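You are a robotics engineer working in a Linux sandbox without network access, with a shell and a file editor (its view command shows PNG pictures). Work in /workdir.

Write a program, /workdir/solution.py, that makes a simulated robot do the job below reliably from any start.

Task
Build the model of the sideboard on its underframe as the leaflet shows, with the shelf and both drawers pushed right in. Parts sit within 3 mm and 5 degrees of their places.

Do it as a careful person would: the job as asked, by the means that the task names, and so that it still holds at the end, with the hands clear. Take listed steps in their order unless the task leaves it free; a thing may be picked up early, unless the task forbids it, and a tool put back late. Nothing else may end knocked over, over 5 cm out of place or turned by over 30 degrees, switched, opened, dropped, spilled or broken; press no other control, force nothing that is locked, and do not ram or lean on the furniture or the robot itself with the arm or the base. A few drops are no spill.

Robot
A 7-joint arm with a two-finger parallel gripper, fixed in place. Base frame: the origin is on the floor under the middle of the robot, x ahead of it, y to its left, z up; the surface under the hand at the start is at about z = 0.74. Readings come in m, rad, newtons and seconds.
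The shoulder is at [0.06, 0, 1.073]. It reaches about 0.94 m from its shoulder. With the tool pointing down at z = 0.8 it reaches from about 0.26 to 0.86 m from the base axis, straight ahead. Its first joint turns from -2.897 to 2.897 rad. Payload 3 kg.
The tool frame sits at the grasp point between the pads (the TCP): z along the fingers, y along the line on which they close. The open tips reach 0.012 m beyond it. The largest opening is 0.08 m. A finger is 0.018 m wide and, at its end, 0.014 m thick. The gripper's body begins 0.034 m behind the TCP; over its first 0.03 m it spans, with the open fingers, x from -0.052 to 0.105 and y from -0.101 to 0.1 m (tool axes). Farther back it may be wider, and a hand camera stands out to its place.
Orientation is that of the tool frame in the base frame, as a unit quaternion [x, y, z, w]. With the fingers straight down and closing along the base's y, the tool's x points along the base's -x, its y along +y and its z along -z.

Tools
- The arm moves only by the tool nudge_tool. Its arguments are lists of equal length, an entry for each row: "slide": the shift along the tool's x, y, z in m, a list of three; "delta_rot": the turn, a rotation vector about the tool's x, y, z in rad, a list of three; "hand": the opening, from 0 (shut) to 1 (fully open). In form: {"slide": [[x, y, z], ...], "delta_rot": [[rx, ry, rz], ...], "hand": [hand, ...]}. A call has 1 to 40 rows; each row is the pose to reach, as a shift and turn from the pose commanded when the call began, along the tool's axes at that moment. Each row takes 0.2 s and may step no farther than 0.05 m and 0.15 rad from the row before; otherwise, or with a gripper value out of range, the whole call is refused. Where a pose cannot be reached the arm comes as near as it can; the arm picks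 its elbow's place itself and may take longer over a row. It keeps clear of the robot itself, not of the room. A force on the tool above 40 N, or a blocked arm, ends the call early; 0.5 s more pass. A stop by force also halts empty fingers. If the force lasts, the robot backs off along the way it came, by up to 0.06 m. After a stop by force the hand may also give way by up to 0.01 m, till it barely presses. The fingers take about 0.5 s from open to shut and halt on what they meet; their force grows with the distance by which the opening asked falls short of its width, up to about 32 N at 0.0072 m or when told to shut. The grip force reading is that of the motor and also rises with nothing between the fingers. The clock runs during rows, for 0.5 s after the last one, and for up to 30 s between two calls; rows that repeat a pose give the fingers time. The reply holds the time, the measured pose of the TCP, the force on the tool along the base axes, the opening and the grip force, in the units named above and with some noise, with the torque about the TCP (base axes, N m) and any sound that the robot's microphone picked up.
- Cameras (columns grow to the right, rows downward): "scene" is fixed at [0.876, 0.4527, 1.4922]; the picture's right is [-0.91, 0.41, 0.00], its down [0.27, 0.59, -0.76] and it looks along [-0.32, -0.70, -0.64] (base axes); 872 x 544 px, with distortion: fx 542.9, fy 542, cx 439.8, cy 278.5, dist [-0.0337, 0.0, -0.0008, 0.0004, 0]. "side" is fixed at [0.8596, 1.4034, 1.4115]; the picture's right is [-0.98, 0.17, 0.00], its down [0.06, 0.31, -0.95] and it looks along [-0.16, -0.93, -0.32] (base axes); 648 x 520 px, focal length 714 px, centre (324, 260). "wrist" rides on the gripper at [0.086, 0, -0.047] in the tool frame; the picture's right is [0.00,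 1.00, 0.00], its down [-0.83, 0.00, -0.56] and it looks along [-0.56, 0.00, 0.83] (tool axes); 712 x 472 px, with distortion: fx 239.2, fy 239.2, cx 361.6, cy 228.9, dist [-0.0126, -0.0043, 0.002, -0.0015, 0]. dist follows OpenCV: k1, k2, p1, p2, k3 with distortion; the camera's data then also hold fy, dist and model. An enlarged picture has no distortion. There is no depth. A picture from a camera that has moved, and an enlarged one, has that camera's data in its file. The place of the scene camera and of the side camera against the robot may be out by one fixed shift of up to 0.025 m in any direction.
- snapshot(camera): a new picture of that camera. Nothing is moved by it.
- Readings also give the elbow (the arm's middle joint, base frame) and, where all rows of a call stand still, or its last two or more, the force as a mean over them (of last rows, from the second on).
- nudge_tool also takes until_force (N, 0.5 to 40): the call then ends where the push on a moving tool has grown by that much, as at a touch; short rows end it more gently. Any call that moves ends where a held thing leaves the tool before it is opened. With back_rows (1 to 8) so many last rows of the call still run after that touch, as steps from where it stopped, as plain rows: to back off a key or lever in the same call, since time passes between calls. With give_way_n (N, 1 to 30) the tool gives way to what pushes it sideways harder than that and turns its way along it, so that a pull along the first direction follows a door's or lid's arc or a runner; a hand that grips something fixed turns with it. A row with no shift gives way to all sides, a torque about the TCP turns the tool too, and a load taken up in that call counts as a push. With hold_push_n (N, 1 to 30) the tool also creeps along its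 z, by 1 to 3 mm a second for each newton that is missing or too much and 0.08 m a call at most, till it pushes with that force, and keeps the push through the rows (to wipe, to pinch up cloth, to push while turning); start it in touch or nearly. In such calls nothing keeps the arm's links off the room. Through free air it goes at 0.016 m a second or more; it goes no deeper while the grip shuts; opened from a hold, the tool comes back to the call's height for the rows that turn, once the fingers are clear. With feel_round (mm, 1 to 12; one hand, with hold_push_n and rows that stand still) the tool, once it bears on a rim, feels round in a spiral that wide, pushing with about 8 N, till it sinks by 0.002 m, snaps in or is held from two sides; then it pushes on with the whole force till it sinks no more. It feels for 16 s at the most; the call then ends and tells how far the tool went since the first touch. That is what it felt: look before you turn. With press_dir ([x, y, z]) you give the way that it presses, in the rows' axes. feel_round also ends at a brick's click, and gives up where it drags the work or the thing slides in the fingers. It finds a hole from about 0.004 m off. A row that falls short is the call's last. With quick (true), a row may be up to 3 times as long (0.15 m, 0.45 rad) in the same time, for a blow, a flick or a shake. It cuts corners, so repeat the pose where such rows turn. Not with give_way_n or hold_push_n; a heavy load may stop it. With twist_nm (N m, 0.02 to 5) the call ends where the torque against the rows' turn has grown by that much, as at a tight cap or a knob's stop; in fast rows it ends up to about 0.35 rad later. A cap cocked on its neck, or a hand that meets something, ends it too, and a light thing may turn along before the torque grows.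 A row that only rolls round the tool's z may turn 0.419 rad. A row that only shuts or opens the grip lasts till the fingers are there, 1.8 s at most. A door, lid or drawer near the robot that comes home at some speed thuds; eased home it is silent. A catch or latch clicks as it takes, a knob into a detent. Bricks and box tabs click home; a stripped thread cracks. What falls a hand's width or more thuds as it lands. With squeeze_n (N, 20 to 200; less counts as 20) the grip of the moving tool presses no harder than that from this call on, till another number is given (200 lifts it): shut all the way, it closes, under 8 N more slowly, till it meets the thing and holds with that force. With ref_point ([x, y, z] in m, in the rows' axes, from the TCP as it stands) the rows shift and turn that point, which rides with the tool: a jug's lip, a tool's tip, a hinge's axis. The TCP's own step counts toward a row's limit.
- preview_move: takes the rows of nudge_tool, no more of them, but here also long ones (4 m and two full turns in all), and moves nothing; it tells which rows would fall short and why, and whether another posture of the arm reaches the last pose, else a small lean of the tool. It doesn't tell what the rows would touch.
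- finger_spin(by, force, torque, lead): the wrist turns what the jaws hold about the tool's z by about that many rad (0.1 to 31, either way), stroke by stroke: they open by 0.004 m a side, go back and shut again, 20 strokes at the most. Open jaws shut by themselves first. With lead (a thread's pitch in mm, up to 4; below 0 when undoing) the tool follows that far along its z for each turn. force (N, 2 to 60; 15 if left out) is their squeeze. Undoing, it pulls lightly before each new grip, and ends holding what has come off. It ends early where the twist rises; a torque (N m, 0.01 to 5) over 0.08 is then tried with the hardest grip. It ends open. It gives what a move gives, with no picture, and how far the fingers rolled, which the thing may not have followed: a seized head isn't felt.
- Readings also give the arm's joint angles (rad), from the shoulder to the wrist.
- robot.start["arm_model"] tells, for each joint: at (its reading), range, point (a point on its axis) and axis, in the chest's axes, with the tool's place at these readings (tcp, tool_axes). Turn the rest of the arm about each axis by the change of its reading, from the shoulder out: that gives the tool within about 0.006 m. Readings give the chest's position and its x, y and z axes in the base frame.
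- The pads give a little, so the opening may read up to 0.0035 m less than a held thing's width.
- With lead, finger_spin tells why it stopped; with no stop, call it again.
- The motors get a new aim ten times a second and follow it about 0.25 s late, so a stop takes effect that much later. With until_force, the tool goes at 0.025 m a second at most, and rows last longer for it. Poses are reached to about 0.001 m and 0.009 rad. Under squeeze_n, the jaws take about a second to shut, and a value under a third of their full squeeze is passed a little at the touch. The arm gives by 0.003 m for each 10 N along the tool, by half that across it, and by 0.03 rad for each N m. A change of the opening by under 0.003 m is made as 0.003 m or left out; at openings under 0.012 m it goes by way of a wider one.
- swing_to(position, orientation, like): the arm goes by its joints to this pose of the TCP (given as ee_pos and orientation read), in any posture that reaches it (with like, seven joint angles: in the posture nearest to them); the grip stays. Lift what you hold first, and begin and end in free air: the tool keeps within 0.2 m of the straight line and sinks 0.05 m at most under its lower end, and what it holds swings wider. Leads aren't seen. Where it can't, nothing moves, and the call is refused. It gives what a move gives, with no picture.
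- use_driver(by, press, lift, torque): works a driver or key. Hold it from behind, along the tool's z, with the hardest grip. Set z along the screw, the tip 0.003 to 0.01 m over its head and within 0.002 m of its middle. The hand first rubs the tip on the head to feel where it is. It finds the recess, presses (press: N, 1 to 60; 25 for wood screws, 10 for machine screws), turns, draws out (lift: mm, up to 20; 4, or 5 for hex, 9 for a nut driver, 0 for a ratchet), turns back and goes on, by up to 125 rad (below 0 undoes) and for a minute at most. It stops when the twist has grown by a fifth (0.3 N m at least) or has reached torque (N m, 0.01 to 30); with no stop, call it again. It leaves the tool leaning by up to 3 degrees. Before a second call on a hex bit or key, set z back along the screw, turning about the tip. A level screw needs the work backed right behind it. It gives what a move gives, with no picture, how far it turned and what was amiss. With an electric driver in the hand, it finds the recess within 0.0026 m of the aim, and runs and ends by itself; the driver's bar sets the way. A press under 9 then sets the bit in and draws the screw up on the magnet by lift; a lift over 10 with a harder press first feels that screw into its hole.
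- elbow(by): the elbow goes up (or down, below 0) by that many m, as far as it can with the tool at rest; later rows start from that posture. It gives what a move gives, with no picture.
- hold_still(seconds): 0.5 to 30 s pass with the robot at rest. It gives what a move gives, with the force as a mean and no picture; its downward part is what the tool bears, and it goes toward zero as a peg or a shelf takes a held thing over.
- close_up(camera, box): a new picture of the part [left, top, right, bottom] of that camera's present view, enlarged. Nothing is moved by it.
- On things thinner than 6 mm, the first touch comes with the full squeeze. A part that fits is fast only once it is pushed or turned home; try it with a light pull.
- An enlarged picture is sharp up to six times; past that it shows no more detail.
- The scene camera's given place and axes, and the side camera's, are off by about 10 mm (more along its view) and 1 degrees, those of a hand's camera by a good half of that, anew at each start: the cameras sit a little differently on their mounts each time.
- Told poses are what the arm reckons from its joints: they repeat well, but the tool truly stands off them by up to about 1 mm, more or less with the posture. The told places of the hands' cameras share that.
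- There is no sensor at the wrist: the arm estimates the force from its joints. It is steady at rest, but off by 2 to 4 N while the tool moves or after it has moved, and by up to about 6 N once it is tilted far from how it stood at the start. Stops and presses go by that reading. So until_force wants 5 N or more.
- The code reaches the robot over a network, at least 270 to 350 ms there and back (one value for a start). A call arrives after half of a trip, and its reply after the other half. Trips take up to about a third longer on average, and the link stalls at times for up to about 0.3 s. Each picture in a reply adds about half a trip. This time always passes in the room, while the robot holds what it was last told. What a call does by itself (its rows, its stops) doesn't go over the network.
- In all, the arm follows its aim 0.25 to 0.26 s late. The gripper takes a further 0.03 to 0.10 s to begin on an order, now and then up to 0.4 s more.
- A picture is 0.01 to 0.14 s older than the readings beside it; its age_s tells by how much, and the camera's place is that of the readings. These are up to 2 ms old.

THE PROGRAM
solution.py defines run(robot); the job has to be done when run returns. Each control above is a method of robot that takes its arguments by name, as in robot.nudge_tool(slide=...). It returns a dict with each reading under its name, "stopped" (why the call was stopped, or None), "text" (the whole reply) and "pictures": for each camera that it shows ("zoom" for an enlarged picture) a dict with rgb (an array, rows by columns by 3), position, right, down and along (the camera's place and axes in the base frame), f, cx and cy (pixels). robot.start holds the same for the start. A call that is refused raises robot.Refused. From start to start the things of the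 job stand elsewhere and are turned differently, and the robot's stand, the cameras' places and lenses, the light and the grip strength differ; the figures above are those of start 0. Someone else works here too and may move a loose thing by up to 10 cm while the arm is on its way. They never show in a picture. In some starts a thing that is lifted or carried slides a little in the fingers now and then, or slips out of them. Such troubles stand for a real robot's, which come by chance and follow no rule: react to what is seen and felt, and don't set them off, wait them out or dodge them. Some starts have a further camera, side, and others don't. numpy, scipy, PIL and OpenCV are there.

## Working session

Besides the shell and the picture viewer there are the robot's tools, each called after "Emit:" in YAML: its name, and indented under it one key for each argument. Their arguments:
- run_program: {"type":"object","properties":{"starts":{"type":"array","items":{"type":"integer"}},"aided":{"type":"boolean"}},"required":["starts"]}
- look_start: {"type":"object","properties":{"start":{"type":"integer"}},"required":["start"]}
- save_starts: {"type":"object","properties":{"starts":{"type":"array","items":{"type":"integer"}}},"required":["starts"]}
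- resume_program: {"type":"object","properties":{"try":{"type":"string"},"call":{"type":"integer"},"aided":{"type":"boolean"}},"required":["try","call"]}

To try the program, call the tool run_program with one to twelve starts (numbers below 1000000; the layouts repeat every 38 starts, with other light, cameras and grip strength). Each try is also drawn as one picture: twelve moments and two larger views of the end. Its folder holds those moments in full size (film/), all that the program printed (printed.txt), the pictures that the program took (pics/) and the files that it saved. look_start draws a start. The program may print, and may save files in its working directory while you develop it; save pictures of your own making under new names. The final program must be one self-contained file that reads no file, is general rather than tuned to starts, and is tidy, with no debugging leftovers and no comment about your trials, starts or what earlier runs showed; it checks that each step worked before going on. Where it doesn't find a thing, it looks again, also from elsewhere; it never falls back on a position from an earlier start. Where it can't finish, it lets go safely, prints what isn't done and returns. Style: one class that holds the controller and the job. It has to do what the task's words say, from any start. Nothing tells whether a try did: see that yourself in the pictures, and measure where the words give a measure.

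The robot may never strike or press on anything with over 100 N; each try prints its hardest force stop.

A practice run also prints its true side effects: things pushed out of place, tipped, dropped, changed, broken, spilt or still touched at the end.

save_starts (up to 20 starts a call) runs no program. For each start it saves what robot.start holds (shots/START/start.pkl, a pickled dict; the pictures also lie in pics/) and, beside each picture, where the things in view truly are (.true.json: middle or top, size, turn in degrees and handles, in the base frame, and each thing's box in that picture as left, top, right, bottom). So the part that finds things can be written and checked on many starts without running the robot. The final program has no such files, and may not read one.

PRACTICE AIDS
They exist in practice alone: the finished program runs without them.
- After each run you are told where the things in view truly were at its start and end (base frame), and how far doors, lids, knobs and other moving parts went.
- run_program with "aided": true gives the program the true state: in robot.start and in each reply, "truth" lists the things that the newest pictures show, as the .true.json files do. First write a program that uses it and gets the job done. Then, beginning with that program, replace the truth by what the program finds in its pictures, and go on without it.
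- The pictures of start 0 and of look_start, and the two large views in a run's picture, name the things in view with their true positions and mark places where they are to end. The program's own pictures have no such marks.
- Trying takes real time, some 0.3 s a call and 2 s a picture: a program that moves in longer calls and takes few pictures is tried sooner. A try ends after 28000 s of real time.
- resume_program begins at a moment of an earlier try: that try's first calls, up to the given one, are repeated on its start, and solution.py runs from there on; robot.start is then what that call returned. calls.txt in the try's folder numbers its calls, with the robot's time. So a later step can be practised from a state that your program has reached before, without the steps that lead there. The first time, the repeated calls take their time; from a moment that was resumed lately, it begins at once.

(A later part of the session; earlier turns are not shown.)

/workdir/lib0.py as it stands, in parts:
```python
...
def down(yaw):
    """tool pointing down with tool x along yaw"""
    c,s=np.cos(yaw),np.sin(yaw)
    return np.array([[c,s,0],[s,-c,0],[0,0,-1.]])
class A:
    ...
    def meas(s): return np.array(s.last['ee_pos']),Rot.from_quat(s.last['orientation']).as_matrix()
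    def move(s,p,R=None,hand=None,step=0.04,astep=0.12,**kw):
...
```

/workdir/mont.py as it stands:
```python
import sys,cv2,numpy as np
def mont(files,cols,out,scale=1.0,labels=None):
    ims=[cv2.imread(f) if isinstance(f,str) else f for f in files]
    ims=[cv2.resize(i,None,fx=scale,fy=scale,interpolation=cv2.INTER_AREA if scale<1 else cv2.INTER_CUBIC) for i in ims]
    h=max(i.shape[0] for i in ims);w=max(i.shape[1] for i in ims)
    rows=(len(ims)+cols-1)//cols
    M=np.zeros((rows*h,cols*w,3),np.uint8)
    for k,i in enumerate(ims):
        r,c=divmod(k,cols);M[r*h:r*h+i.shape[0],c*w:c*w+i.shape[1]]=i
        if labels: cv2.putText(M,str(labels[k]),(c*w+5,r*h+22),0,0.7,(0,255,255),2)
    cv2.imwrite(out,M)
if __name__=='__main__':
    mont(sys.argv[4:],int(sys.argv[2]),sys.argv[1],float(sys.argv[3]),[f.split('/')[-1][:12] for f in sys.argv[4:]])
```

View /workdir/v/a.png

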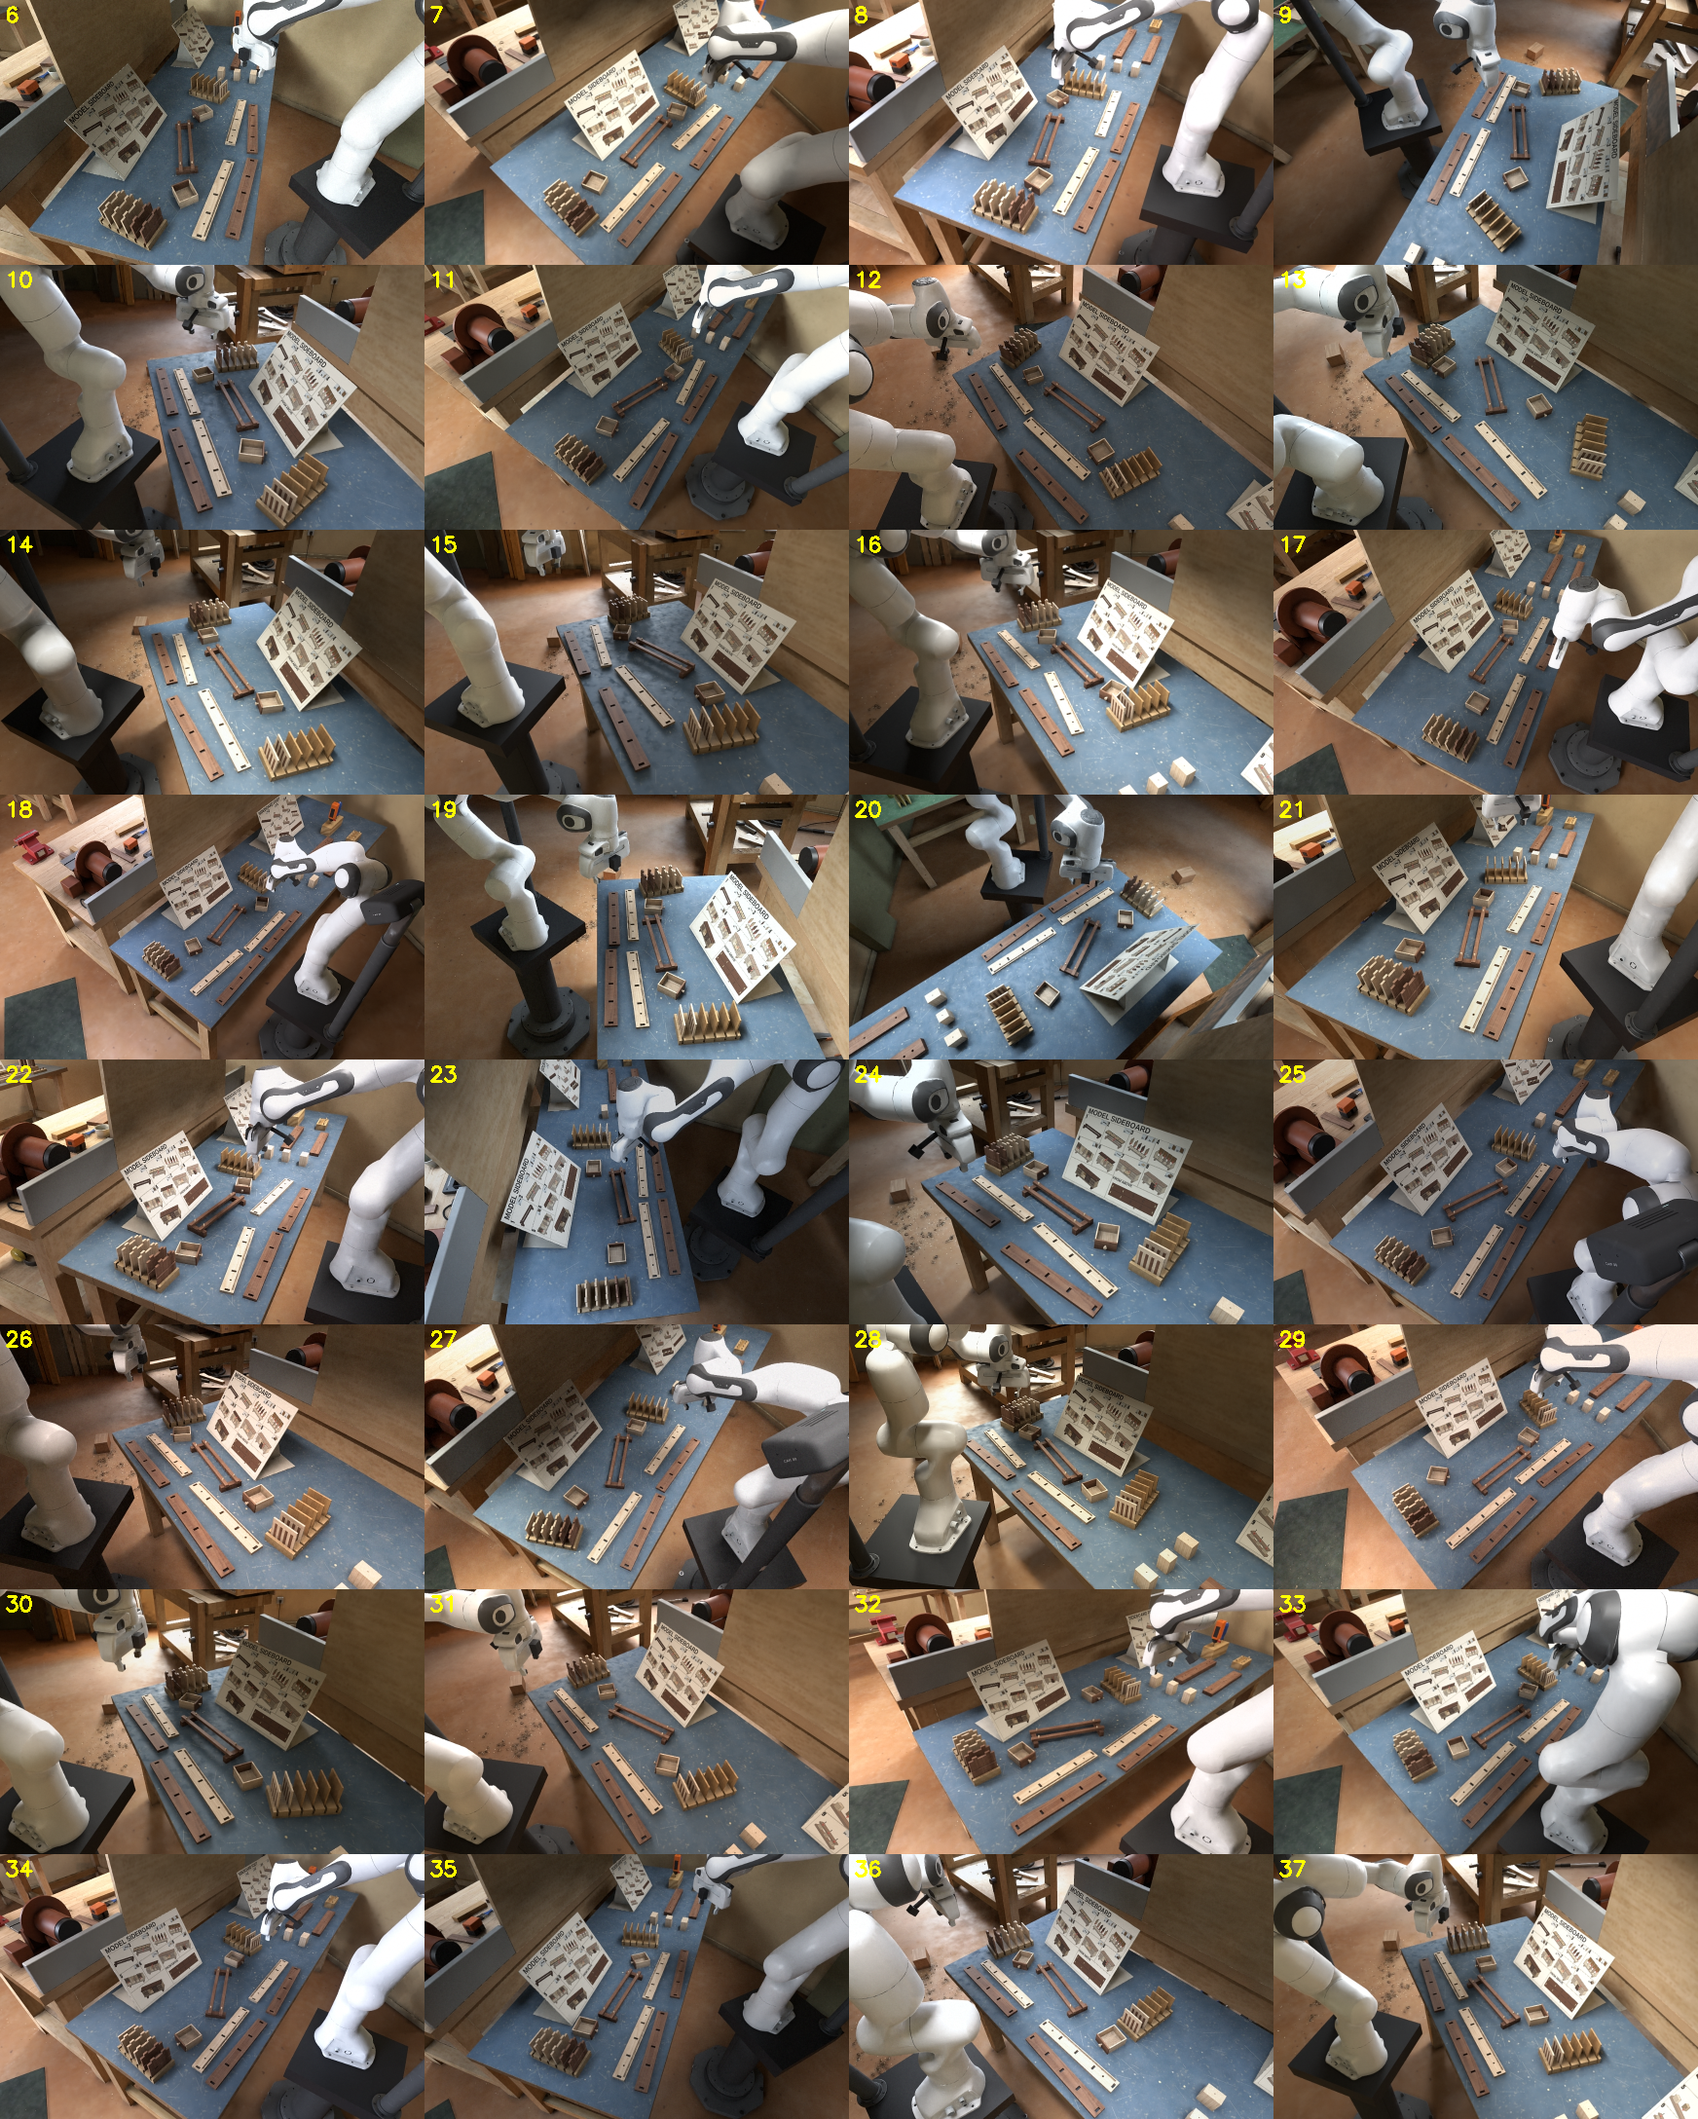

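```bash
cd /workdir; cat > main0.py <<'E'
def run(robot):
    a=A(robot); data=[]
    def shot(box=None):
        r=robot.snapshot(camera='wrist') if box is None else robot.close_up(camera='wrist',box=box)
        p=list(r['pictures'].values())[0]
        data.append(dict(pic=p,read={k:v for k,v in a.last.items() if k not in('pictures','text','truth')},keys=list(r),cmd=(a.p.copy(),a.R.copy())))
    def view(t,dist,yaw,pitch=0,roll=0):
        R=down(yaw)@Rot.from_rotvec([0,pitch,0]).as_matrix()@Rot.from_rotvec([roll,0,0]).as_matrix()
        al=R@np.array([-0.56,0,0.83]); cam=np.array(t)-al*dist
        a.move(cam-R@np.array([0.086,0,-0.047]),R); shot()
    c=[0.5,0,0.74]
    for yaw,p,r in [(0,0,0),(0,.55,0),(0,.3,.4),(0,.3,-.4),(0.8,.3,0),(1.6,.3,0),(2.4,.3,0),(3.1,.3,0),(1.6,0,0),(-0.8,.3,0),(-1.5,.3,0),(-1.5,0,0)]:
        view(c,0.34,np.pi+yaw,p,r)
    for t in [[0.45,0.2],[0.5,0.35],[0.7,0.35],[0.6,0.15],[0.4,0.0],[0.6,-0.2],[0.7,-0.38],[0.5,-0.35],[0.38,-0.2]]:
        view(t+[0.74],0.32,np.pi+np.arctan2(t[1],t[0]),0.15)
    for t in [[0.45,-0.1],[0.55,0.0],[0.45,0.1]]:
        view(t+[0.74],0.22,np.pi,0.1)
    a.move([0.45,0,0.95],down(np.pi))
    # small corrections
    tp,tR=a.p.copy(),a.R.copy()
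    for i in range(6):
        mp,mR=a.meas()
        a.move(a.p+tp-mp,tR@mR.T@a.R)
        mp,mR=a.meas(); print('   residual',np.round((mp-tp)*1e3,1),np.round(Rot.from_matrix(mR@tR.T).as_rotvec()*1e3,1))
    for i in range(10):
        a.move(a.p+[0,0,-0.005])
    for i in range(8):
        a.move(a.p+[0.0002,0,0])
    for cam,pic in robot.start['pictures'].items():
        if cam=='wrist': continue
        d=a.p+[0,0,0.06]-pic['position']; u=pic['f']*d@pic['right']/(d@pic['along'])+pic['cx']; v=pic['f']*d@pic['down']/(d@pic['along'])+pic['cy']
        w=pic['f']*0.15/(d@pic['along'])
        for yaw in (0,1.57):
            a.move(a.p,down(np.pi+yaw))
            robot.close_up(camera=cam,box=[int(u-w),int(v-w),int(u+w),int(v+w)])
    pickle.dump(data,open('cal.pkl','wb'))
E
cat lib0.py main0.py > solution.py
```

```text
(no output)
```

Emit:
run_program:
  starts: [1]

```text
start 1: the program ran to its end; ended at 107 s after 81 calls; force stops 0; side effects: none; picture: runs/005_start1/film.png
truly, at the start (base frame, m): model underframe middle [0.552, -0.007, 0.762], turned -87.0 degrees; bottom board middle [0.41, 0.226, 0.746], turned -92.0 degrees; top board middle [0.34, 0.195, 0.746], turned -90.0 degrees; bottom board middle [0.42, -0.233, 0.746], turned 86.0 degrees; top board middle [0.315, -0.184, 0.745], turned 83.0 degrees; upright middle [0.555, 0.395, 0.801], turned 174.0 degrees; upright middle [0.59, 0.391, 0.801], turned 174.0 degrees; grooved upright middle [0.485, 0.402, 0.801], turned 174.0 degrees; grooved upright middle [0.52, 0.398, 0.801], turned 174.0 degrees; upright middle [0.625, 0.388, 0.801], turned 174.0 degrees; wide back panel middle [0.603, -0.383, 0.795], turned -101.0 degrees; narrow back panel middle [0.637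, -0.389, 0.795], turned -101.0 degrees; narrow back panel middle [0.672, -0.396, 0.795], turned -101.0 degrees; wide back panel middle [0.706, -0.403, 0.795], turned -101.0 degrees; striped model door middle [0.534, -0.37, 0.795], turned -101.0 degrees; striped model door middle [0.568, -0.376, 0.795], turned -101.0 degrees
truly, at the end (base frame, m): model underframe middle [0.552, -0.007, 0.762], turned -87.0 degrees; bottom board middle [0.41, 0.226, 0.746], turned -92.0 degrees; top board middle [0.34, 0.195, 0.746], turned -90.0 degrees; bottom board middle [0.42, -0.233, 0.746], turned 86.0 degrees; top board middle [0.315, -0.184, 0.745], turned 83.0 degrees; upright middle [0.555, 0.395, 0.801], turned 174.0 degrees; upright middle [0.59, 0.391, 0.801], turned 174.0 degrees; grooved upright middle [0.485, 0.402, 0.801], turned 174.0 degrees; grooved upright middle [0.52, 0.398, 0.801], turned 174.0 degrees; upright middle [0.625, 0.388, 0.801], turned 174.0 degrees; wide back panel middle [0.603, -0.383, 0.795], turned -101.0 degrees; narrow back panel middle [0.637, -0.389, 0.795], turned -101.0 degrees; narrow back panel middle [0.672, -0.396, 0.795], turned -101.0 degrees; wide back panel middle [0.706, -0.403, 0.795], turned -101.0 degrees; striped model door middle [0.534, -0.37, 0.795], turned -101.0 degrees; striped model door middle [0.568, -0.376, 0.795], turned -101.0 degrees
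4.502e-01 1.000e-04 9.447e-01] err [ 0.7 -0.   0.2] [-4. -0.  2.] None t 75.1 F [0.1, -0.6, 0.1] real 1.9 []
move [4.502e-01 1.000e-04 9.397e-01] err [-0.1 -0.3 -0.2] [-4. -0.  2.] None t 76.2 F [0.8, -0.1, 1.3] real 0.9 []
move [4.502e-01 1.000e-04 9.347e-01] err [ 0.4 -0.3 -0.4] [-4. -0.  2.] None t 77.2 F [-0.3, 0.2, 0.8] real 0.9 []
move [4.502e-01 1.000e-04 9.297e-01] err [ 0.4 -0.2  0.3] [-4. -0.  2.] None t 78.2 F [-0.2, -0.1, 0.7] real 1.0 []
move [4.502e-01 1.000e-04 9.247e-01] err [ 0.4  0.3 -0.5] [-6. -0.  2.] None t 79.2 F [0.6, -2.0, 1.2] real 0.9 []
move [4.502e-01 1.000e-04 9.197e-01] err [0.5 0.3 0.2] [-4. -0.  2.] None t 80.3 F [0.0, -0.6, 1.9] real 1.5 []
move [4.502e-01 1.000e-04 9.147e-01] err [0.4 0.3 0.1] [-4. -0.  2.] None t 81.3 F [0.0, 0.8, 1.6] real 1.1 []
move [4.502e-01 1.000e-04 9.097e-01] err [ 0.2 -0.1 -0.1] [-4. -0.  2.] None t 82.4 F [0.2, 1.0, 0.3] real 1.2 []
move [4.502e-01 1.000e-04 9.047e-01] err [-0.8 -0.1 -0.7] [-4. -0.  2.] None t 83.4 F [0.5, 0.2, 0.7] real 0.9 []
move [4.502e-01 1.000e-04 8.997e-01] err [-0.  -0.2  0.1] [-4. -0.  2.] None t 84.5 F [0.5, 0.4, 1.3] real 0.8 []
move [4.504e-01 1.000e-04 8.997e-01] err [-0.3 -0.2  0.1] [-4. -0.  2.] None t 85.5 F [0.6, 0.4, 1.3] real 1.7 []
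move [4.506e-01 1.000e-04 8.997e-01] err [-0.5 -0.2  0.1] [-4. -0.  2.] None t 86.5 F [0.5, 0.5, 1.3] real 1.0 []
move [4.508e-01 1.000e-04 8.997e-01] err [0.3 0.3 0.1] [-4. -0.  2.] None t 87.5 F [-0.1, 0.6, 1.0] real 1.0 []
move [4.510e-01 1.000e-04 8.997e-01] err [0.1 0.3 0.1] [-4. -0.  2.] None t 88.7 F [0.0, 0.6, 1.0] real 1.0 []
move [4.512e-01 1.000e-04 8.997e-01] err [-0.1  0.3  0.1] [-4. -0.  2.] None t 89.7 F [0.0, 0.6, 1.0] real 0.9 []
move [4.514e-01 1.000e-04 8.997e-01] err [-0.3  0.3  0.1] [-4. -0.  2.] None t 90.7 F [-0.1, 0.6, 1.0] real 1.6 []
move [4.516e-01 1.000e-04 8.997e-01] err [-0.5  0.3  0.1] [-4. -0.  2.] None t 91.7 F [-0.1, 0.6, 1.0] real 0.6 []
move [4.518e-01 1.000e-04 8.997e-01] err [0.2 0.4 0.2] [-4. -0.  2.] None t 92.8 F [-0.9, -0.1, 0.5] real 0.9 []
move [4.518e-01 1.000e-04 8.997e-01] err [0.  0.5 0.1] [-0. -4.  4.] None t 93.9 F [-0.4, -0.5, 1.5] real 0.7 []
move [4.518e-01 1.000e-04 8.997e-01] err [-0.3  0.4 -0.1] [1.4 4.2 3.6] None t 98.0 F [0.1, 0.4, 0.7] real 3.6 []
move [4.518e-01 1.000e-04 8.997e-01] err [-0.1  0.6  0.2] [-0. -4. -4.] None t 102.2 F [0.1, 0.0, 0.1] real 2.7 []
move [4.518e-01 1.000e-04 8.997e-01] err [-0.2  0.4  0. ] [2.8 2.8 3.6] None t 106.3 F [0.9, 0.5, 0.4] real 2.7 []
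```

```bash
cd /workdir; sed -n 25,40p runs/005_start1/printed.txt; ls runs/005_start1; python3 mont.py v/a.png 2 1 runs/005_start1/pics/*zoom.png; python3 -c "
import pickle
d=pickle.load(open('runs/005_start1/cal.pkl','rb'))
print(d[3]['keys'],d[3]['read']); print({k:v for k,v in d[3]['pic'].items() if k!='rgb'})"
```

```text
move [0.45 0.   0.95] err [-0.5  0.2 -0.6] [ 0.  4. -2.] None t 67.8 F [-0.3, 1.6, 0.2] real 1.3 []
move [ 4.505e-01 -2.000e-04  9.506e-01] err [0.1 0.7 0. ] [-0. -0.  2.] None t 68.8 F [-0.7, -0.2, 1.2] real 0.7 []
   residual [0.6 0.5 0.6] [ 0. -4.  4.]
move [ 4.499e-01 -7.000e-04  9.500e-01] err [-0.1  0.3 -0.4] [ 0. -4.  6.] None t 69.8 F [0.4, 0.3, 1.8] real 1.6 []
   residual [-0.2 -0.4 -0.4] [ 0. -4.  4.]
move [ 4.501e-01 -3.000e-04  9.504e-01] err [-0.3  0.1  0.2] [-2.  2.  0.] None t 70.9 F [-0.1, -0.1, 1.1] real 0.7 []
   residual [-0.2 -0.2  0.6] [-2.  6. -6.]
move [ 4.503e-01 -1.000e-04  9.498e-01] err [ 0.4  0.1 -0.3] [-2. -2.  4.] None t 72.0 F [-0.2, 0.2, -0.5] real 0.8 []
   residual [ 0.7 -0.  -0.5] [ 0. -4.  4.]
move [ 4.496e-01 -1.000e-04  9.503e-01] err [-0.2 -0.1  0.3] [-2. -6. -2.] None t 73.0 F [-0.2, 0.4, -0.2] real 0.7 []
   residual [-0.6 -0.2  0.6] [ 0. -4. -6.]
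move [4.502e-01 1.000e-04 9.497e-01] err [ 0.7 -0.1 -0.1] [-4. -0.  2.] None t 74.0 F [0.5, 0.2, -0.3] real 0.7 []
   residual [ 0.9 -0.  -0.4] [-2.  6.  4.]
move [4.502e-01 1.000e-04 9.447e-01] err [ 0.7 -0.   0.2] [-4. -0.  2.] None t 75.1 F [0.1, -0.6, 0.1] real 1.9 []
move [4.502e-01 1.000e-04 9.397e-01] err [-0.1 -0.3 -0.2] [-4. -0.  2.] None t 76.2 F [0.8, -0.1, 1.3] real 0.9 []
move [4.502e-01 1.000e-04 9.347e-01] err [ 0.4 -0.3 -0.4] [-4. -0.  2.] None t 77.2 F [-0.3, 0.2, 0.8] real 0.9 []
cal.pkl
calls.txt
film
film.png
pics
printed.txt
solution.py
['stopped', 'text', 'taken', 'pictures'] {'stopped': None, 'time': 8.7, 'ee_pos': [0.4644, -0.0919, 0.9783], 'orientation': [0.029, 0.969, 0.197, -0.147], 'force': [-0.4, 0.4, 0.0], 'torque': [-0.25, 0.14, -0.03], 'gripper_width': 0.08, 'finger_force': 0.0, 'joint angles': [0.035, -0.038, -0.377, 2.335, 0.281, 1.267, -0.421], 'elbow': [0.126, -0.0279, 1.3919], "joints allow a turn about the tool's z of": [2.443, -3.142], 'chest position': [0.0002, -0.0002, 1.0731], 'chest axes': [[1.0, -0.0001, 0.0], [0.0001, 1.0, 0.0], [0.0, 0.0, 1.0]]}
{'position': array([ 0.3962, -0.1108,  1.0459]), 'right': array([0.1131, 0.9211, 0.3727]), 'down': array([ 0.9441, -0.2165,  0.2487]), 'along': array([ 0.3097,  0.3237, -0.8941]), 'f': 239.2, 'cx': 361.6, 'cy': 228.9, 'fy': 239.2, 'dist': array([-0.0126, -0.0043,  0.002 , -0.0015,  0.    ]), 'model': 'radial', 'age_s': 0.092}
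```

View /workdir/v/a.png

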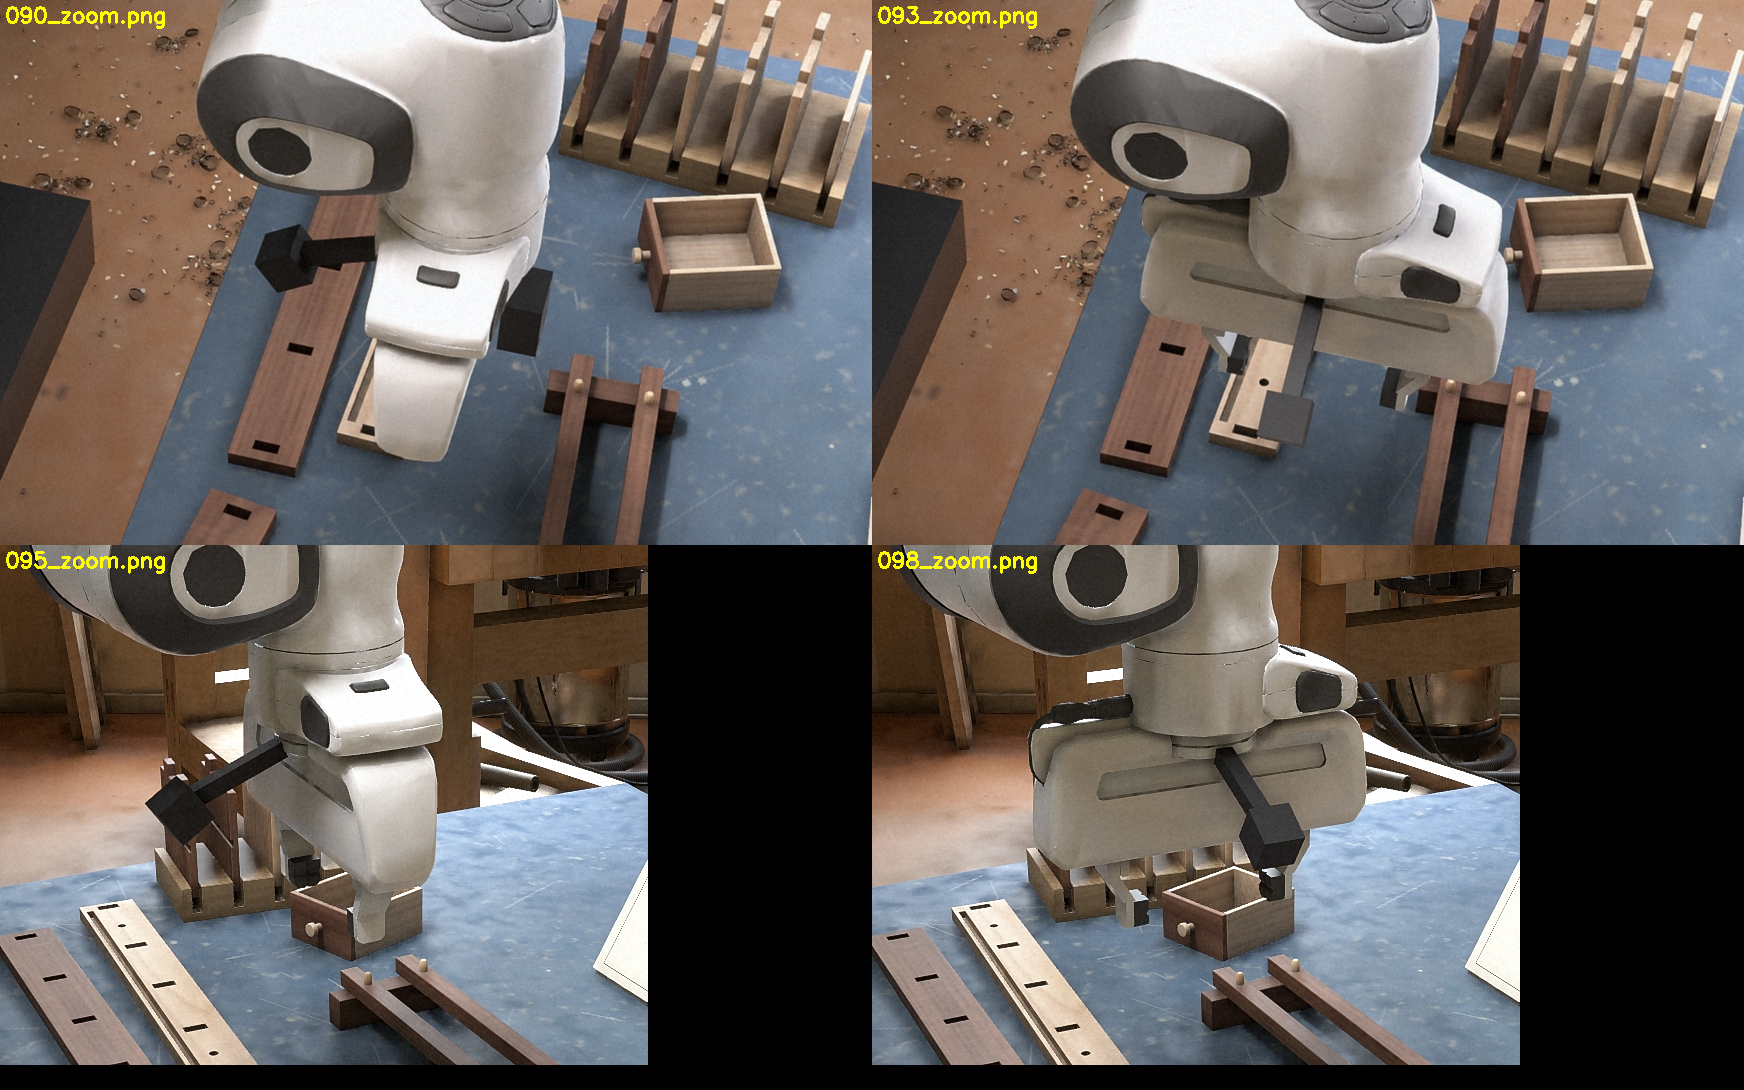

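```bash
cd /workdir; cat > calan.py <<'E'
import numpy as np, cv2, pickle, sys
from scipy.spatial.transform import Rotation as Rot
from scipy.optimize import least_squares
np.set_printoptions(suppress=True,precision=3,linewidth=160)
D=pickle.load(open(sys.argv[1],'rb'))
class Cam:
    def __init__(s,p):
        s.rgb=p['rgb']; s.R0=np.stack([p['right'],p['down'],p['along']],1); u,_,v=np.linalg.svd(s.R0); s.R0=u@v; s.p0=np.array(p['position'])
        s.K=np.array([[p['f'],0,p['cx']],[0,p.get('fy',p['f']),p['cy']],[0,0,1]]); s.d=np.array(p.get('dist',np.zeros(5)),float); s.set(np.zeros(6))
    def set(s,x): s.R=s.R0@Rot.from_rotvec(x[3:]).as_matrix(); s.p=s.p0+s.R0@x[:3]
    def proj(s,P):
        q=(P-s.p)@s.R; z=np.maximum(q[...,2],1e-3); x=q[...,0]/z; y=q[...,1]/z; r=x*x+y*y; k1,k2,p1,p2,_=s.d
        g=1+k1*r+k2*r*r; g=np.where(r>3.6,1e3,g)
        return np.stack([s.K[0,0]*(x*g+2*p1*x*y+p2*(r+2*x*x))+s.K[0,2],s.K[1,1]*(y*g+p1*(r+2*y*y)+2*p2*x*y)+s.K[1,2]],-1)
C=[Cam(d['pic']) for d in D]
res=0.001; xs=np.arange(0.2,0.9,res); ys=np.arange(-0.6,0.6,res)
def ortho(c,z):
    X,Y=np.meshgrid(xs,ys,indexing='ij'); P=np.stack([X,Y,np.full_like(X,z)],-1); uv=c.proj(P).astype(np.float32)
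    im=cv2.remap(c.rgb,uv[...,0],uv[...,1],cv2.INTER_CUBIC).astype(np.float32)
    blue=((im[...,2]>im[...,0]*1.08)&(im[...,2]>25)).astype(np.uint8)
    blue=cv2.morphologyEx(blue,cv2.MORPH_CLOSE,np.ones((9,9)))
    dist=np.linalg.norm(P-c.p,axis=-1)
    blue&=(dist<0.5)&~((uv[...,1]>310)&(abs(uv[...,0]-360)>70)&(abs(uv[...,0]-360)<290))
    g=np.log(im.mean(-1)+10); g=cv2.GaussianBlur(g,(0,0),1)-cv2.GaussianBlur(g,(0,0),5)
    return g,cv2.erode(blue,np.ones((29,29))),im
def match(z,S):
    O=[ortho(c,z)[:2] for c in C]; obs=[]; pts=[]; taken=np.ones(O[0][1].shape,np.uint8)
    for i,(g,m) in enumerate(O):
        near=np.hypot(*(np.stack(np.meshgrid(xs,ys,indexing='ij'),-1)-C[i].p[:2]).transpose(2,0,1))<0.25
        f=cv2.goodFeaturesToTrack(g,60,0.05,18,mask=m&taken&near,blockSize=9)
        if f is None: continue
        for u,v in f[:,0].astype(int):
            if min(u,v)<40 or u>len(ys)-40 or v>len(xs)-40: continue
            cv2.circle(taken,(int(u),int(v)),18,0,-1)
            t=g[v-12:v+13,u-12:u+13]; oo=[]
            for j,(h,n) in enumerate(O):
                if not n[v,u]: continue
                r=cv2.matchTemplate(h[v-12-S:v+13+S,u-12-S:u+13+S],t,cv2.TM_CCOEFF_NORMED); _,mx,_,(a,b)=cv2.minMaxLoc(r)
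                if mx<0.75 or min(a,b)<1 or max(a,b)>=2*S: continue
                H=np.array([[r[b,a+1]-2*mx+r[b,a-1],(r[b+1,a+1]+r[b-1,a-1]-r[b+1,a-1]-r[b-1,a+1])/4],[0,r[b+1,a]-2*mx+r[b-1,a]]]);H[1,0]=H[0,1]
                d=-np.linalg.solve(H,[(r[b,a+1]-r[b,a-1])/2,(r[b+1,a]-r[b-1,a])/2])
                if abs(d).max()>1: continue
                P=np.array([xs[v]+(b-S+d[1])*res,ys[u]+(a-S+d[0])*res,z]); oo.append((len(pts),j,*C[j].proj(P)))
            if len(oo)>=3: obs+=oo; pts.append([xs[v],ys[u]])
    return np.array(obs),np.array(pts)
def solve(obs,free,x0):
    k=obs[:,0].astype(int); j=obs[:,1].astype(int); n=np.bincount(k)
    ray=np.c_[cv2.undistortPointsIter(obs[:,None,2:].copy(),C[0].K,C[0].d,None,None,(3,50,1e-10))[:,0],np.ones(len(k))]
    R0=np.array([c.R0 for c in C]); p0=np.array([c.p0 for c in C])
    def f(x,w=0.03):
        e=x[7:].reshape(-1,6) if free else np.zeros((len(C),6))
        R=Rot.from_rotvec(e[:,3:]).as_matrix()@R0@Rot.from_rotvec(x[3:6]).as_matrix(); p=p0+R0@x[:3]+e[:,:3]
        d=np.einsum('nij,nj->ni',R[j],ray); P=p[j]+d*((x[6]-p[j,2])/d[:,2])[:,None]
        M=np.stack([np.bincount(k,P[:,a])/n for a in (0,1)],1)
        return np.r_[((P[:,:2]-M[k])*1e3).ravel(),(e*[1,1,1,.3,.3,.3]).ravel()*1e3*0.15]
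    r=least_squares(f,x0,loss='soft_l1',f_scale=0.3,x_scale=1e-3); print('n',len(k),'med',np.median(abs(r.fun[:2*len(k)])),'x',r.x[:7]*1e3); return r.x
x=np.r_[np.zeros(6),0.74]
for S in (16,4):
    obs,pts=match(x[6],S); x=solve(obs,False,x)
    for c in C:c.set(x[:6])
xf=solve(obs,True,np.r_[x,np.zeros(6*len(C))])
for e,d in zip(xf[7:].reshape(-1,6),D): print(e*1e3,d['read']['ee_pos'],d['read']['joint angles'])
pickle.dump((obs,x,xf),open('calan.pkl','wb'))
E
time python3 calan.py runs/005_start1/cal.pkl
```

```text
n 2716 med 0.2084924252293563 x [ -4.922  -1.641   7.029  -6.073  -0.792  -2.12  740.245]
n 2396 med 0.19982578164435671 x [ -4.927  -1.629   7.082  -5.957  -0.783  -2.14  740.178]
n 2396 med 0.08731891835164805 x [ -5.118  -1.524   9.849  -5.81   -0.031  -2.852 741.721]
[ 0.665 -0.282 -0.234 -0.56  -0.627  0.274] [0.3952, 0.0001, 0.9751] [0.101, -0.531, -0.113, 2.862, -0.075, 0.806, 0.054]
[ 0.291  0.184 -0.235  1.289  0.836 -0.289] [0.5343, 0.0001, 0.9948] [0.124, 0.199, -0.129, 1.974, 0.017, 1.515, -0.017]
[-0.01  -0.709 -0.371 -0.091  0.533  0.538] [0.4637, 0.092, 0.9771] [0.316, -0.035, 0.028, 2.337, -0.293, 1.267, 0.431]
[ 0.313  0.621 -0.429  1.317 -0.989 -0.517] [0.4644, -0.0919, 0.9783] [0.035, -0.038, -0.377, 2.335, 0.281, 1.267, -0.421]
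[ 0.347  0.437 -0.408 -0.558  0.539  0.613] [0.4793, -0.021, 0.9959] [0.195, -0.164, -0.162, 2.429, -0.26, 1.108, -0.625]
[-0.297  0.466 -0.451  0.006  0.041  0.102] [0.5013, -0.0301, 0.9959] [0.223, -0.209, -0.202, 2.517, -0.447, 0.878, -1.281]
[-0.678  0.491 -0.399  0.036 -0.096 -0.16 ] [0.5224, -0.02, 0.9956] [0.293, -0.237, -0.311, 2.595, -0.49, 0.602, -2.035]
[-0.648 -0.133 -0.189  0.682 -0.008 -0.181] [0.53, -0.0011, 0.9955] [0.483, -0.26, -0.513, 2.635, -0.309, 0.45, -2.875]
[ 0.025  0.701 -0.381  1.142 -0.155 -0.138] [0.5037, -0.1042, 0.9751] [0.234, -0.152, -0.466, 2.499, -0.099, 0.778, -1.752]
[ 0.246 -0.348 -0.169 -0.155  0.018 -0.668] [0.4794, 0.0216, 0.9957] [0.166, -0.166, -0.19, 2.435, 0.201, 1.093, 0.67]
[ 0.174 -0.42  -0.206 -0.479  0.35  -0.602] [0.4983, 0.0299, 0.9955] [0.187, -0.204, -0.208, 2.51, 0.332, 0.887, 1.271]
[-0.425 -0.67  -0.208 -1.915  0.262  0.179] [0.4928, 0.1047, 0.9752] [0.216, -0.166, 0.021, 2.532, 0.0, 0.775, 1.74]
[ 0.83  -2.697  0.288 -0.554  0.68   0.615] [0.3955, 0.1756, 0.9699] [0.504, -0.279, -0.024, 2.63, -0.002, 0.941, 0.063]
[ 0.344 -4.347  0.735 -0.408  1.427 -0.325] [0.4509, 0.3162, 0.9698] [0.595, 0.075, 0.084, 2.225, 0.003, 0.995, 0.061]
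[-1.826 -3.62   0.273 -1.79   3.086 -1.737] [0.6467, 0.3231, 0.9699] [0.524, 0.559, -0.028, 1.506, 0.021, 1.232, 0.023]
[-0.884 -1.895  0.502  0.228  0.852 -0.366] [0.5421, 0.1356, 0.9703] [0.396, 0.066, -0.126, 2.234, 0.019, 0.99, 0.014]
[ 1.898 -0.401 -0.043 -0.28   0.157  0.575] [0.3403, 0.0005, 0.9696] [0.208, -0.644, -0.23, 2.915, -0.152, 1.016, 0.124]
[-0.728  2.696 -0.219  0.015 -0.403 -0.076] [0.5439, -0.1811, 0.9695] [0.086, 0.122, -0.449, 2.18, 0.056, 1.002, -0.082]
[-2.395  4.978 -0.316  0.322 -1.025 -1.268] [0.6483, -0.3516, 0.9706] [-0.201, 0.658, -0.452, 1.414, 0.271, 1.286, -0.188]
[ 0.714  4.553 -0.245  0.056 -0.627  0.054] [0.4515, -0.3152, 0.9701] [-0.058, 0.087, -0.623, 2.229, 0.045, 0.99, -0.103]
[ 2.334  2.917 -0.246 -0.932 -0.199  0.466] [0.3269, -0.1722, 0.97] [-0.117, -0.541, -0.476, 2.806, -0.293, 0.995, 0.147]
[ 0.657  1.365  0.852 -0.049 -0.49   1.268] [0.4267, -0.0998, 0.8783] [0.187, -0.077, -0.461, 2.724, -0.11, 0.585, -0.171]
[-1.053 -0.167  1.224 -0.358 -0.223  0.174] [0.5268, 0.0004, 0.8781] [0.319, 0.148, -0.311, 2.438, 0.073, 0.665, -0.052]
[-0.023 -1.679  1.357 -0.758 -0.372  0.116] [0.4264, 0.0997, 0.8788] [0.445, -0.073, -0.188, 2.728, 0.017, 0.579, 0.243]
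real	0m11.486s
user	0m12.463s
sys	0m1.268s
```

```bash
cd /workdir; cat > calan2.py <<'E'
import re,sys
src=open('calan.py').read().split('def solve')[0]; exec(src)
obs,x,_=pickle.load(open('calan.pkl','rb'))
am=pickle.load(open('shots/1/start.pkl','rb'))['arm_model']
def fk(q):
    R=np.eye(3);t=np.zeros(3);ax=[];pt=[]
    for a,p,dq in zip(am['axis'],am['point'],np.array(q)-am['at']):
        a=np.array(a)/np.linalg.norm(a);p=np.array(p); ax.append(R@a);pt.append(R@p+t+[0,0,1.073])
        Rj=Rot.from_rotvec(a*dq).as_matrix(); t=t+R@(p-Rj@p); R=R@Rj
    return R@am['tcp']+t+[0,0,1.073],R@np.array(am['tool_axes']).T,np.array(ax),np.array(pt)
F=[fk(d['read']['joint angles']) for d in D]
print('fk err',np.array([f[0]-d['read']['ee_pos'] for f,d in zip(F,D)])[::3]*1e3)
k=obs[:,0].astype(int); j=obs[:,1].astype(int); n=np.bincount(k)
ray=np.c_[cv2.undistortPointsIter(obs[:,None,2:].copy(),C[0].K,C[0].d,None,None,(3,50,1e-10))[:,0],np.ones(len(k))]
R0=np.array([c.R0 for c in C]); p0=np.array([c.p0 for c in C])
J=np.array([np.c_[np.cross(f[2],c.p0-f[3]),f[2]] for f,c in zip(F,C)])
def run(mode,npar,w):
    def ee(x):
        if mode=='free': return x[7:].reshape(-1,6)
        if mode=='pos': return np.c_[x[7:].reshape(-1,3),np.zeros((len(C),3))]
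        if mode=='joint': return np.einsum('i,nij->nj',x[7:],J)
        return np.zeros((len(C),6))
    def f(x):
        e=ee(x)
        R=Rot.from_rotvec(e[:,3:]).as_matrix()@R0@Rot.from_rotvec(x[3:6]).as_matrix(); p=p0+R0@x[:3]+e[:,:3]
        d=np.einsum('nij,nj->ni',R[j],ray); P=p[j]+d*((x[6]-p[j,2])/d[:,2])[:,None]
        M=np.stack([np.bincount(k,P[:,a])/n for a in (0,1)],1)
        return np.r_[((P[:,:2]-M[k])*1e3*0.3/(p[j,2:]-x[6])).ravel(),x[7:]*1e3*w]
    r=least_squares(f,np.r_[x,np.zeros(npar)],loss='soft_l1',f_scale=0.3,x_scale=1e-3); print(mode,'med',np.median(abs(r.fun[:2*len(k)])),'x',r.x[:7]*1e3)
    if mode=='joint': print(r.x[7:]*1e3)
    return ee(r.x)
run('none',0,0); e1=run('joint',7,0.1); e2=run('pos',3*len(C),0.15); e3=run('free',6*len(C),0.15)
for a,b,c in zip(e1,e2,e3): print(a*1e3,b[:3]*1e3,c*1e3)
E
time python3 calan2.py runs/005_start1/cal.pkl
```

```text
fk err [[-0.075  0.058 -0.25 ]
 [ 0.095 -0.096  0.001]
 [-0.316  0.131 -0.291]
 [-0.328  0.5   -0.399]
 [ 0.501  0.264  0.223]
 [ 0.254 -0.319  0.764]
 [ 0.005  0.074 -0.245]
 [ 0.299 -0.587  0.188]]
none med 0.2082748313180047 x [ -4.967  -1.703   7.075  -6.152  -0.735  -2.135 740.198]
joint med 0.16280345151953218 x [ -4.86   -1.759   7.267  -6.379  -0.821  -3.738 739.66 ]
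[13.777 -0.043  1.717  1.74   1.394 -1.047 -0.382]
pos med 0.10925902813110325 x [ -5.182  -1.701   7.176  -6.113   0.707  -5.408 740.08 ]
free med 0.09253194134980836 x [ -5.172  -1.422   6.638  -5.877   0.147  -3.36  740.805]
[-0.467  3.939 -0.546  0.197  0.618 14.774] [-0.024 -0.504 -0.048] [-0.034 -0.376 -0.106 -0.439 -0.542  0.288]
[-0.352  6.756 -0.581  1.681  0.67  14.967] [0.198 0.513 0.128] [ 0.237  0.195  0.168  1.067  0.808 -0.284]
[-2.2    5.229 -0.535  0.978  1.201 15.122] [-0.436 -0.139 -0.176] [-0.456 -0.342 -0.132 -0.15   0.373  0.524]
[ 1.368  5.516 -0.531  1.089  0.228 14.694] [ 0.266  0.224 -0.011] [ 0.002  0.19  -0.146  1.197 -0.643 -0.477]
[ 0.623  5.931 -0.643  1.026  0.773 15.167] [ 0.163 -0.12  -0.208] [ 0.173  0.082 -0.071 -0.65   0.548  0.576]
[ 1.036  7.001 -0.712  0.971  0.845 15.248] [ 0.162  0.087 -0.165] [-0.081  0.022 -0.106 -0.111  0.031  0.078]
[ 0.535  8.044 -0.685  0.878  0.767 15.217] [ 0.101  0.455 -0.062] [-0.161  0.214 -0.069  0.04  -0.17  -0.177]
[-0.411  8.392 -0.575  0.699  0.585 15.08 ] [0.089 0.464 0.149] [-0.058 -0.077  0.148  0.678 -0.124 -0.197]
[ 2.455  7.132 -0.643  0.952  0.401 14.986] [ 0.556  0.09  -0.096] [ 0.304 -0.104 -0.238  1.009 -0.006 -0.152]
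[-1.452  5.91  -0.508  0.752  0.556 14.799] [-0.074 -0.176  0.131] [-0.025 -0.03   0.161 -0.124  0.018 -0.688]
[-1.869  6.751 -0.547  0.488  0.567 14.664] [-0.053 -0.031  0.109] [ 0.15   0.063  0.119 -0.398  0.246 -0.618]
[-3.365  6.551 -0.567  0.518  0.797 14.854] [-0.609 -0.029  0.243] [-0.503  0.155 -0.078 -1.791  0.029  0.193]
[-2.701  3.987 -0.541  0.214  0.838 14.83 ] [-0.808 -0.526 -0.05 ] [-0.314 -0.309  0.27  -0.502  0.706  0.623]
[-4.645  4.93  -0.55   0.547  1.266 14.94 ] [-1.099 -0.177  0.134] [-0.167  0.01   0.733 -0.29   1.4   -0.277]
[-4.747  7.925 -0.621  1.602  1.628 14.919] [-1.432  0.808  0.318] [-0.137  0.815  0.242 -1.333  1.561 -1.444]
[-2.275  6.337 -0.565  0.982  0.951 14.919] [-0.526  0.264  0.262] [-0.025 -0.006  0.498  0.305  0.817 -0.363]
[-0.448  3.279 -0.512  0.197  0.577 14.839] [-0.026 -0.743 -0.161] [ 0.124 -0.495 -0.057 -0.263  0.24   0.562]
[ 2.055  6.623 -0.614  1.437  0.203 14.861] [ 0.806  0.269 -0.073] [ 0.354  0.134 -0.222  0.098 -0.298 -0.062]
[ 4.558  8.054 -0.84   2.28  -0.488 14.489] [ 1.423  0.33  -0.015] [ 0.17   0.136 -0.314  0.299 -0.958 -1.234]
[ 3.924  5.467 -0.613  1.382 -0.215 14.867] [ 1.229 -0.095  0.132] [ 0.584  0.066 -0.225  0.084 -0.485  0.049]
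[ 1.832  3.517 -0.431  0.676  0.174 15.098] [ 0.632 -0.227 -0.18 ] [ 0.463  0.335 -0.228 -0.876 -0.032  0.462]
[ 0.966  4.71  -0.415  0.84   0.442 14.715] [ 0.378 -0.009 -0.354] [ 0.202 -0.065 -0.391  0.006 -0.449  1.246]
[-0.604  6.085 -0.487  0.964  0.686 14.605] [-0.168 -0.119 -0.066] [-0.216 -0.19  -0.017 -0.299 -0.235  0.186]
[-2.153  4.349 -0.4    0.375  0.756 14.638] [-0.748 -0.611  0.06 ] [-0.597 -0.391  0.111 -0.704 -0.345  0.093]
real	0m4.100s
user	0m7.376s
sys	0m0.190s
```

```bash
cd /workdir; cat > main0.py <<'E'
def run(robot):
    np.set_printoptions(suppress=True,linewidth=200)
    a=A(robot)
    a.move([0.45,0,0.95],down(np.pi))
    cmd=a.p.copy()
    def go(d,n=1,rot=(0,0,0),tag='',**kw):
        nonlocal cmd
        d=np.array(d,float)*1e-3; rot=np.array(rot)*1e-3
        dl=a.R.T@d
        r=robot.nudge_tool(slide=[(dl*(i+1)/n).tolist() for i in range(n)],delta_rot=[(rot*(i+1)/n).tolist() for i in range(n)],hand=[1.0]*n,**kw)
        cmd=cmd+d; a.R=a.R@Rot.from_rotvec(rot).as_matrix(); a.last=r
        mp,mR=a.meas()
        print(tag,d*1e3,'pos',np.round(mp*1e3,1),'err',np.round((mp-cmd)*1e3,1),np.round(Rot.from_matrix(mR@a.R.T).as_rotvec()*1000),r['stopped'],r['time'],r['force'],r['joint angles'])
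        return r
    for i in range(3): go([0,0,0],tag='same')
    for i in range(14): go([0,0,-0.3],tag='z.3')
    for i in range(10): go([0,0.1,0],tag='y.1')
    for i in range(4): go([0,0,-5],n=10,tag='slow')
    for i in range(5): go([0,0,5],tag='until',until_force=8)
    for i in range(5): r=go([0,0,-5],n=3,tag='give',give_way_n=8)
    print(r['text'])
    for i in range(12): go([0,0,0],rot=(0,0,1.5),tag='rz1.5')
    for i in range(8): go([0,0,0],rot=(0,2,0),tag='ry2')
    go([0,0,100],n=3)
    for i in range(5):
        r=go([0,0,0],n=2,tag='hold',hold_push_n=3)
        print(r['text'])
        go([0,0,0],tag='same')
        go([0,0,30],tag='up')
E
cat lib0.py main0.py > solution.py
```

```text
(no output)
```

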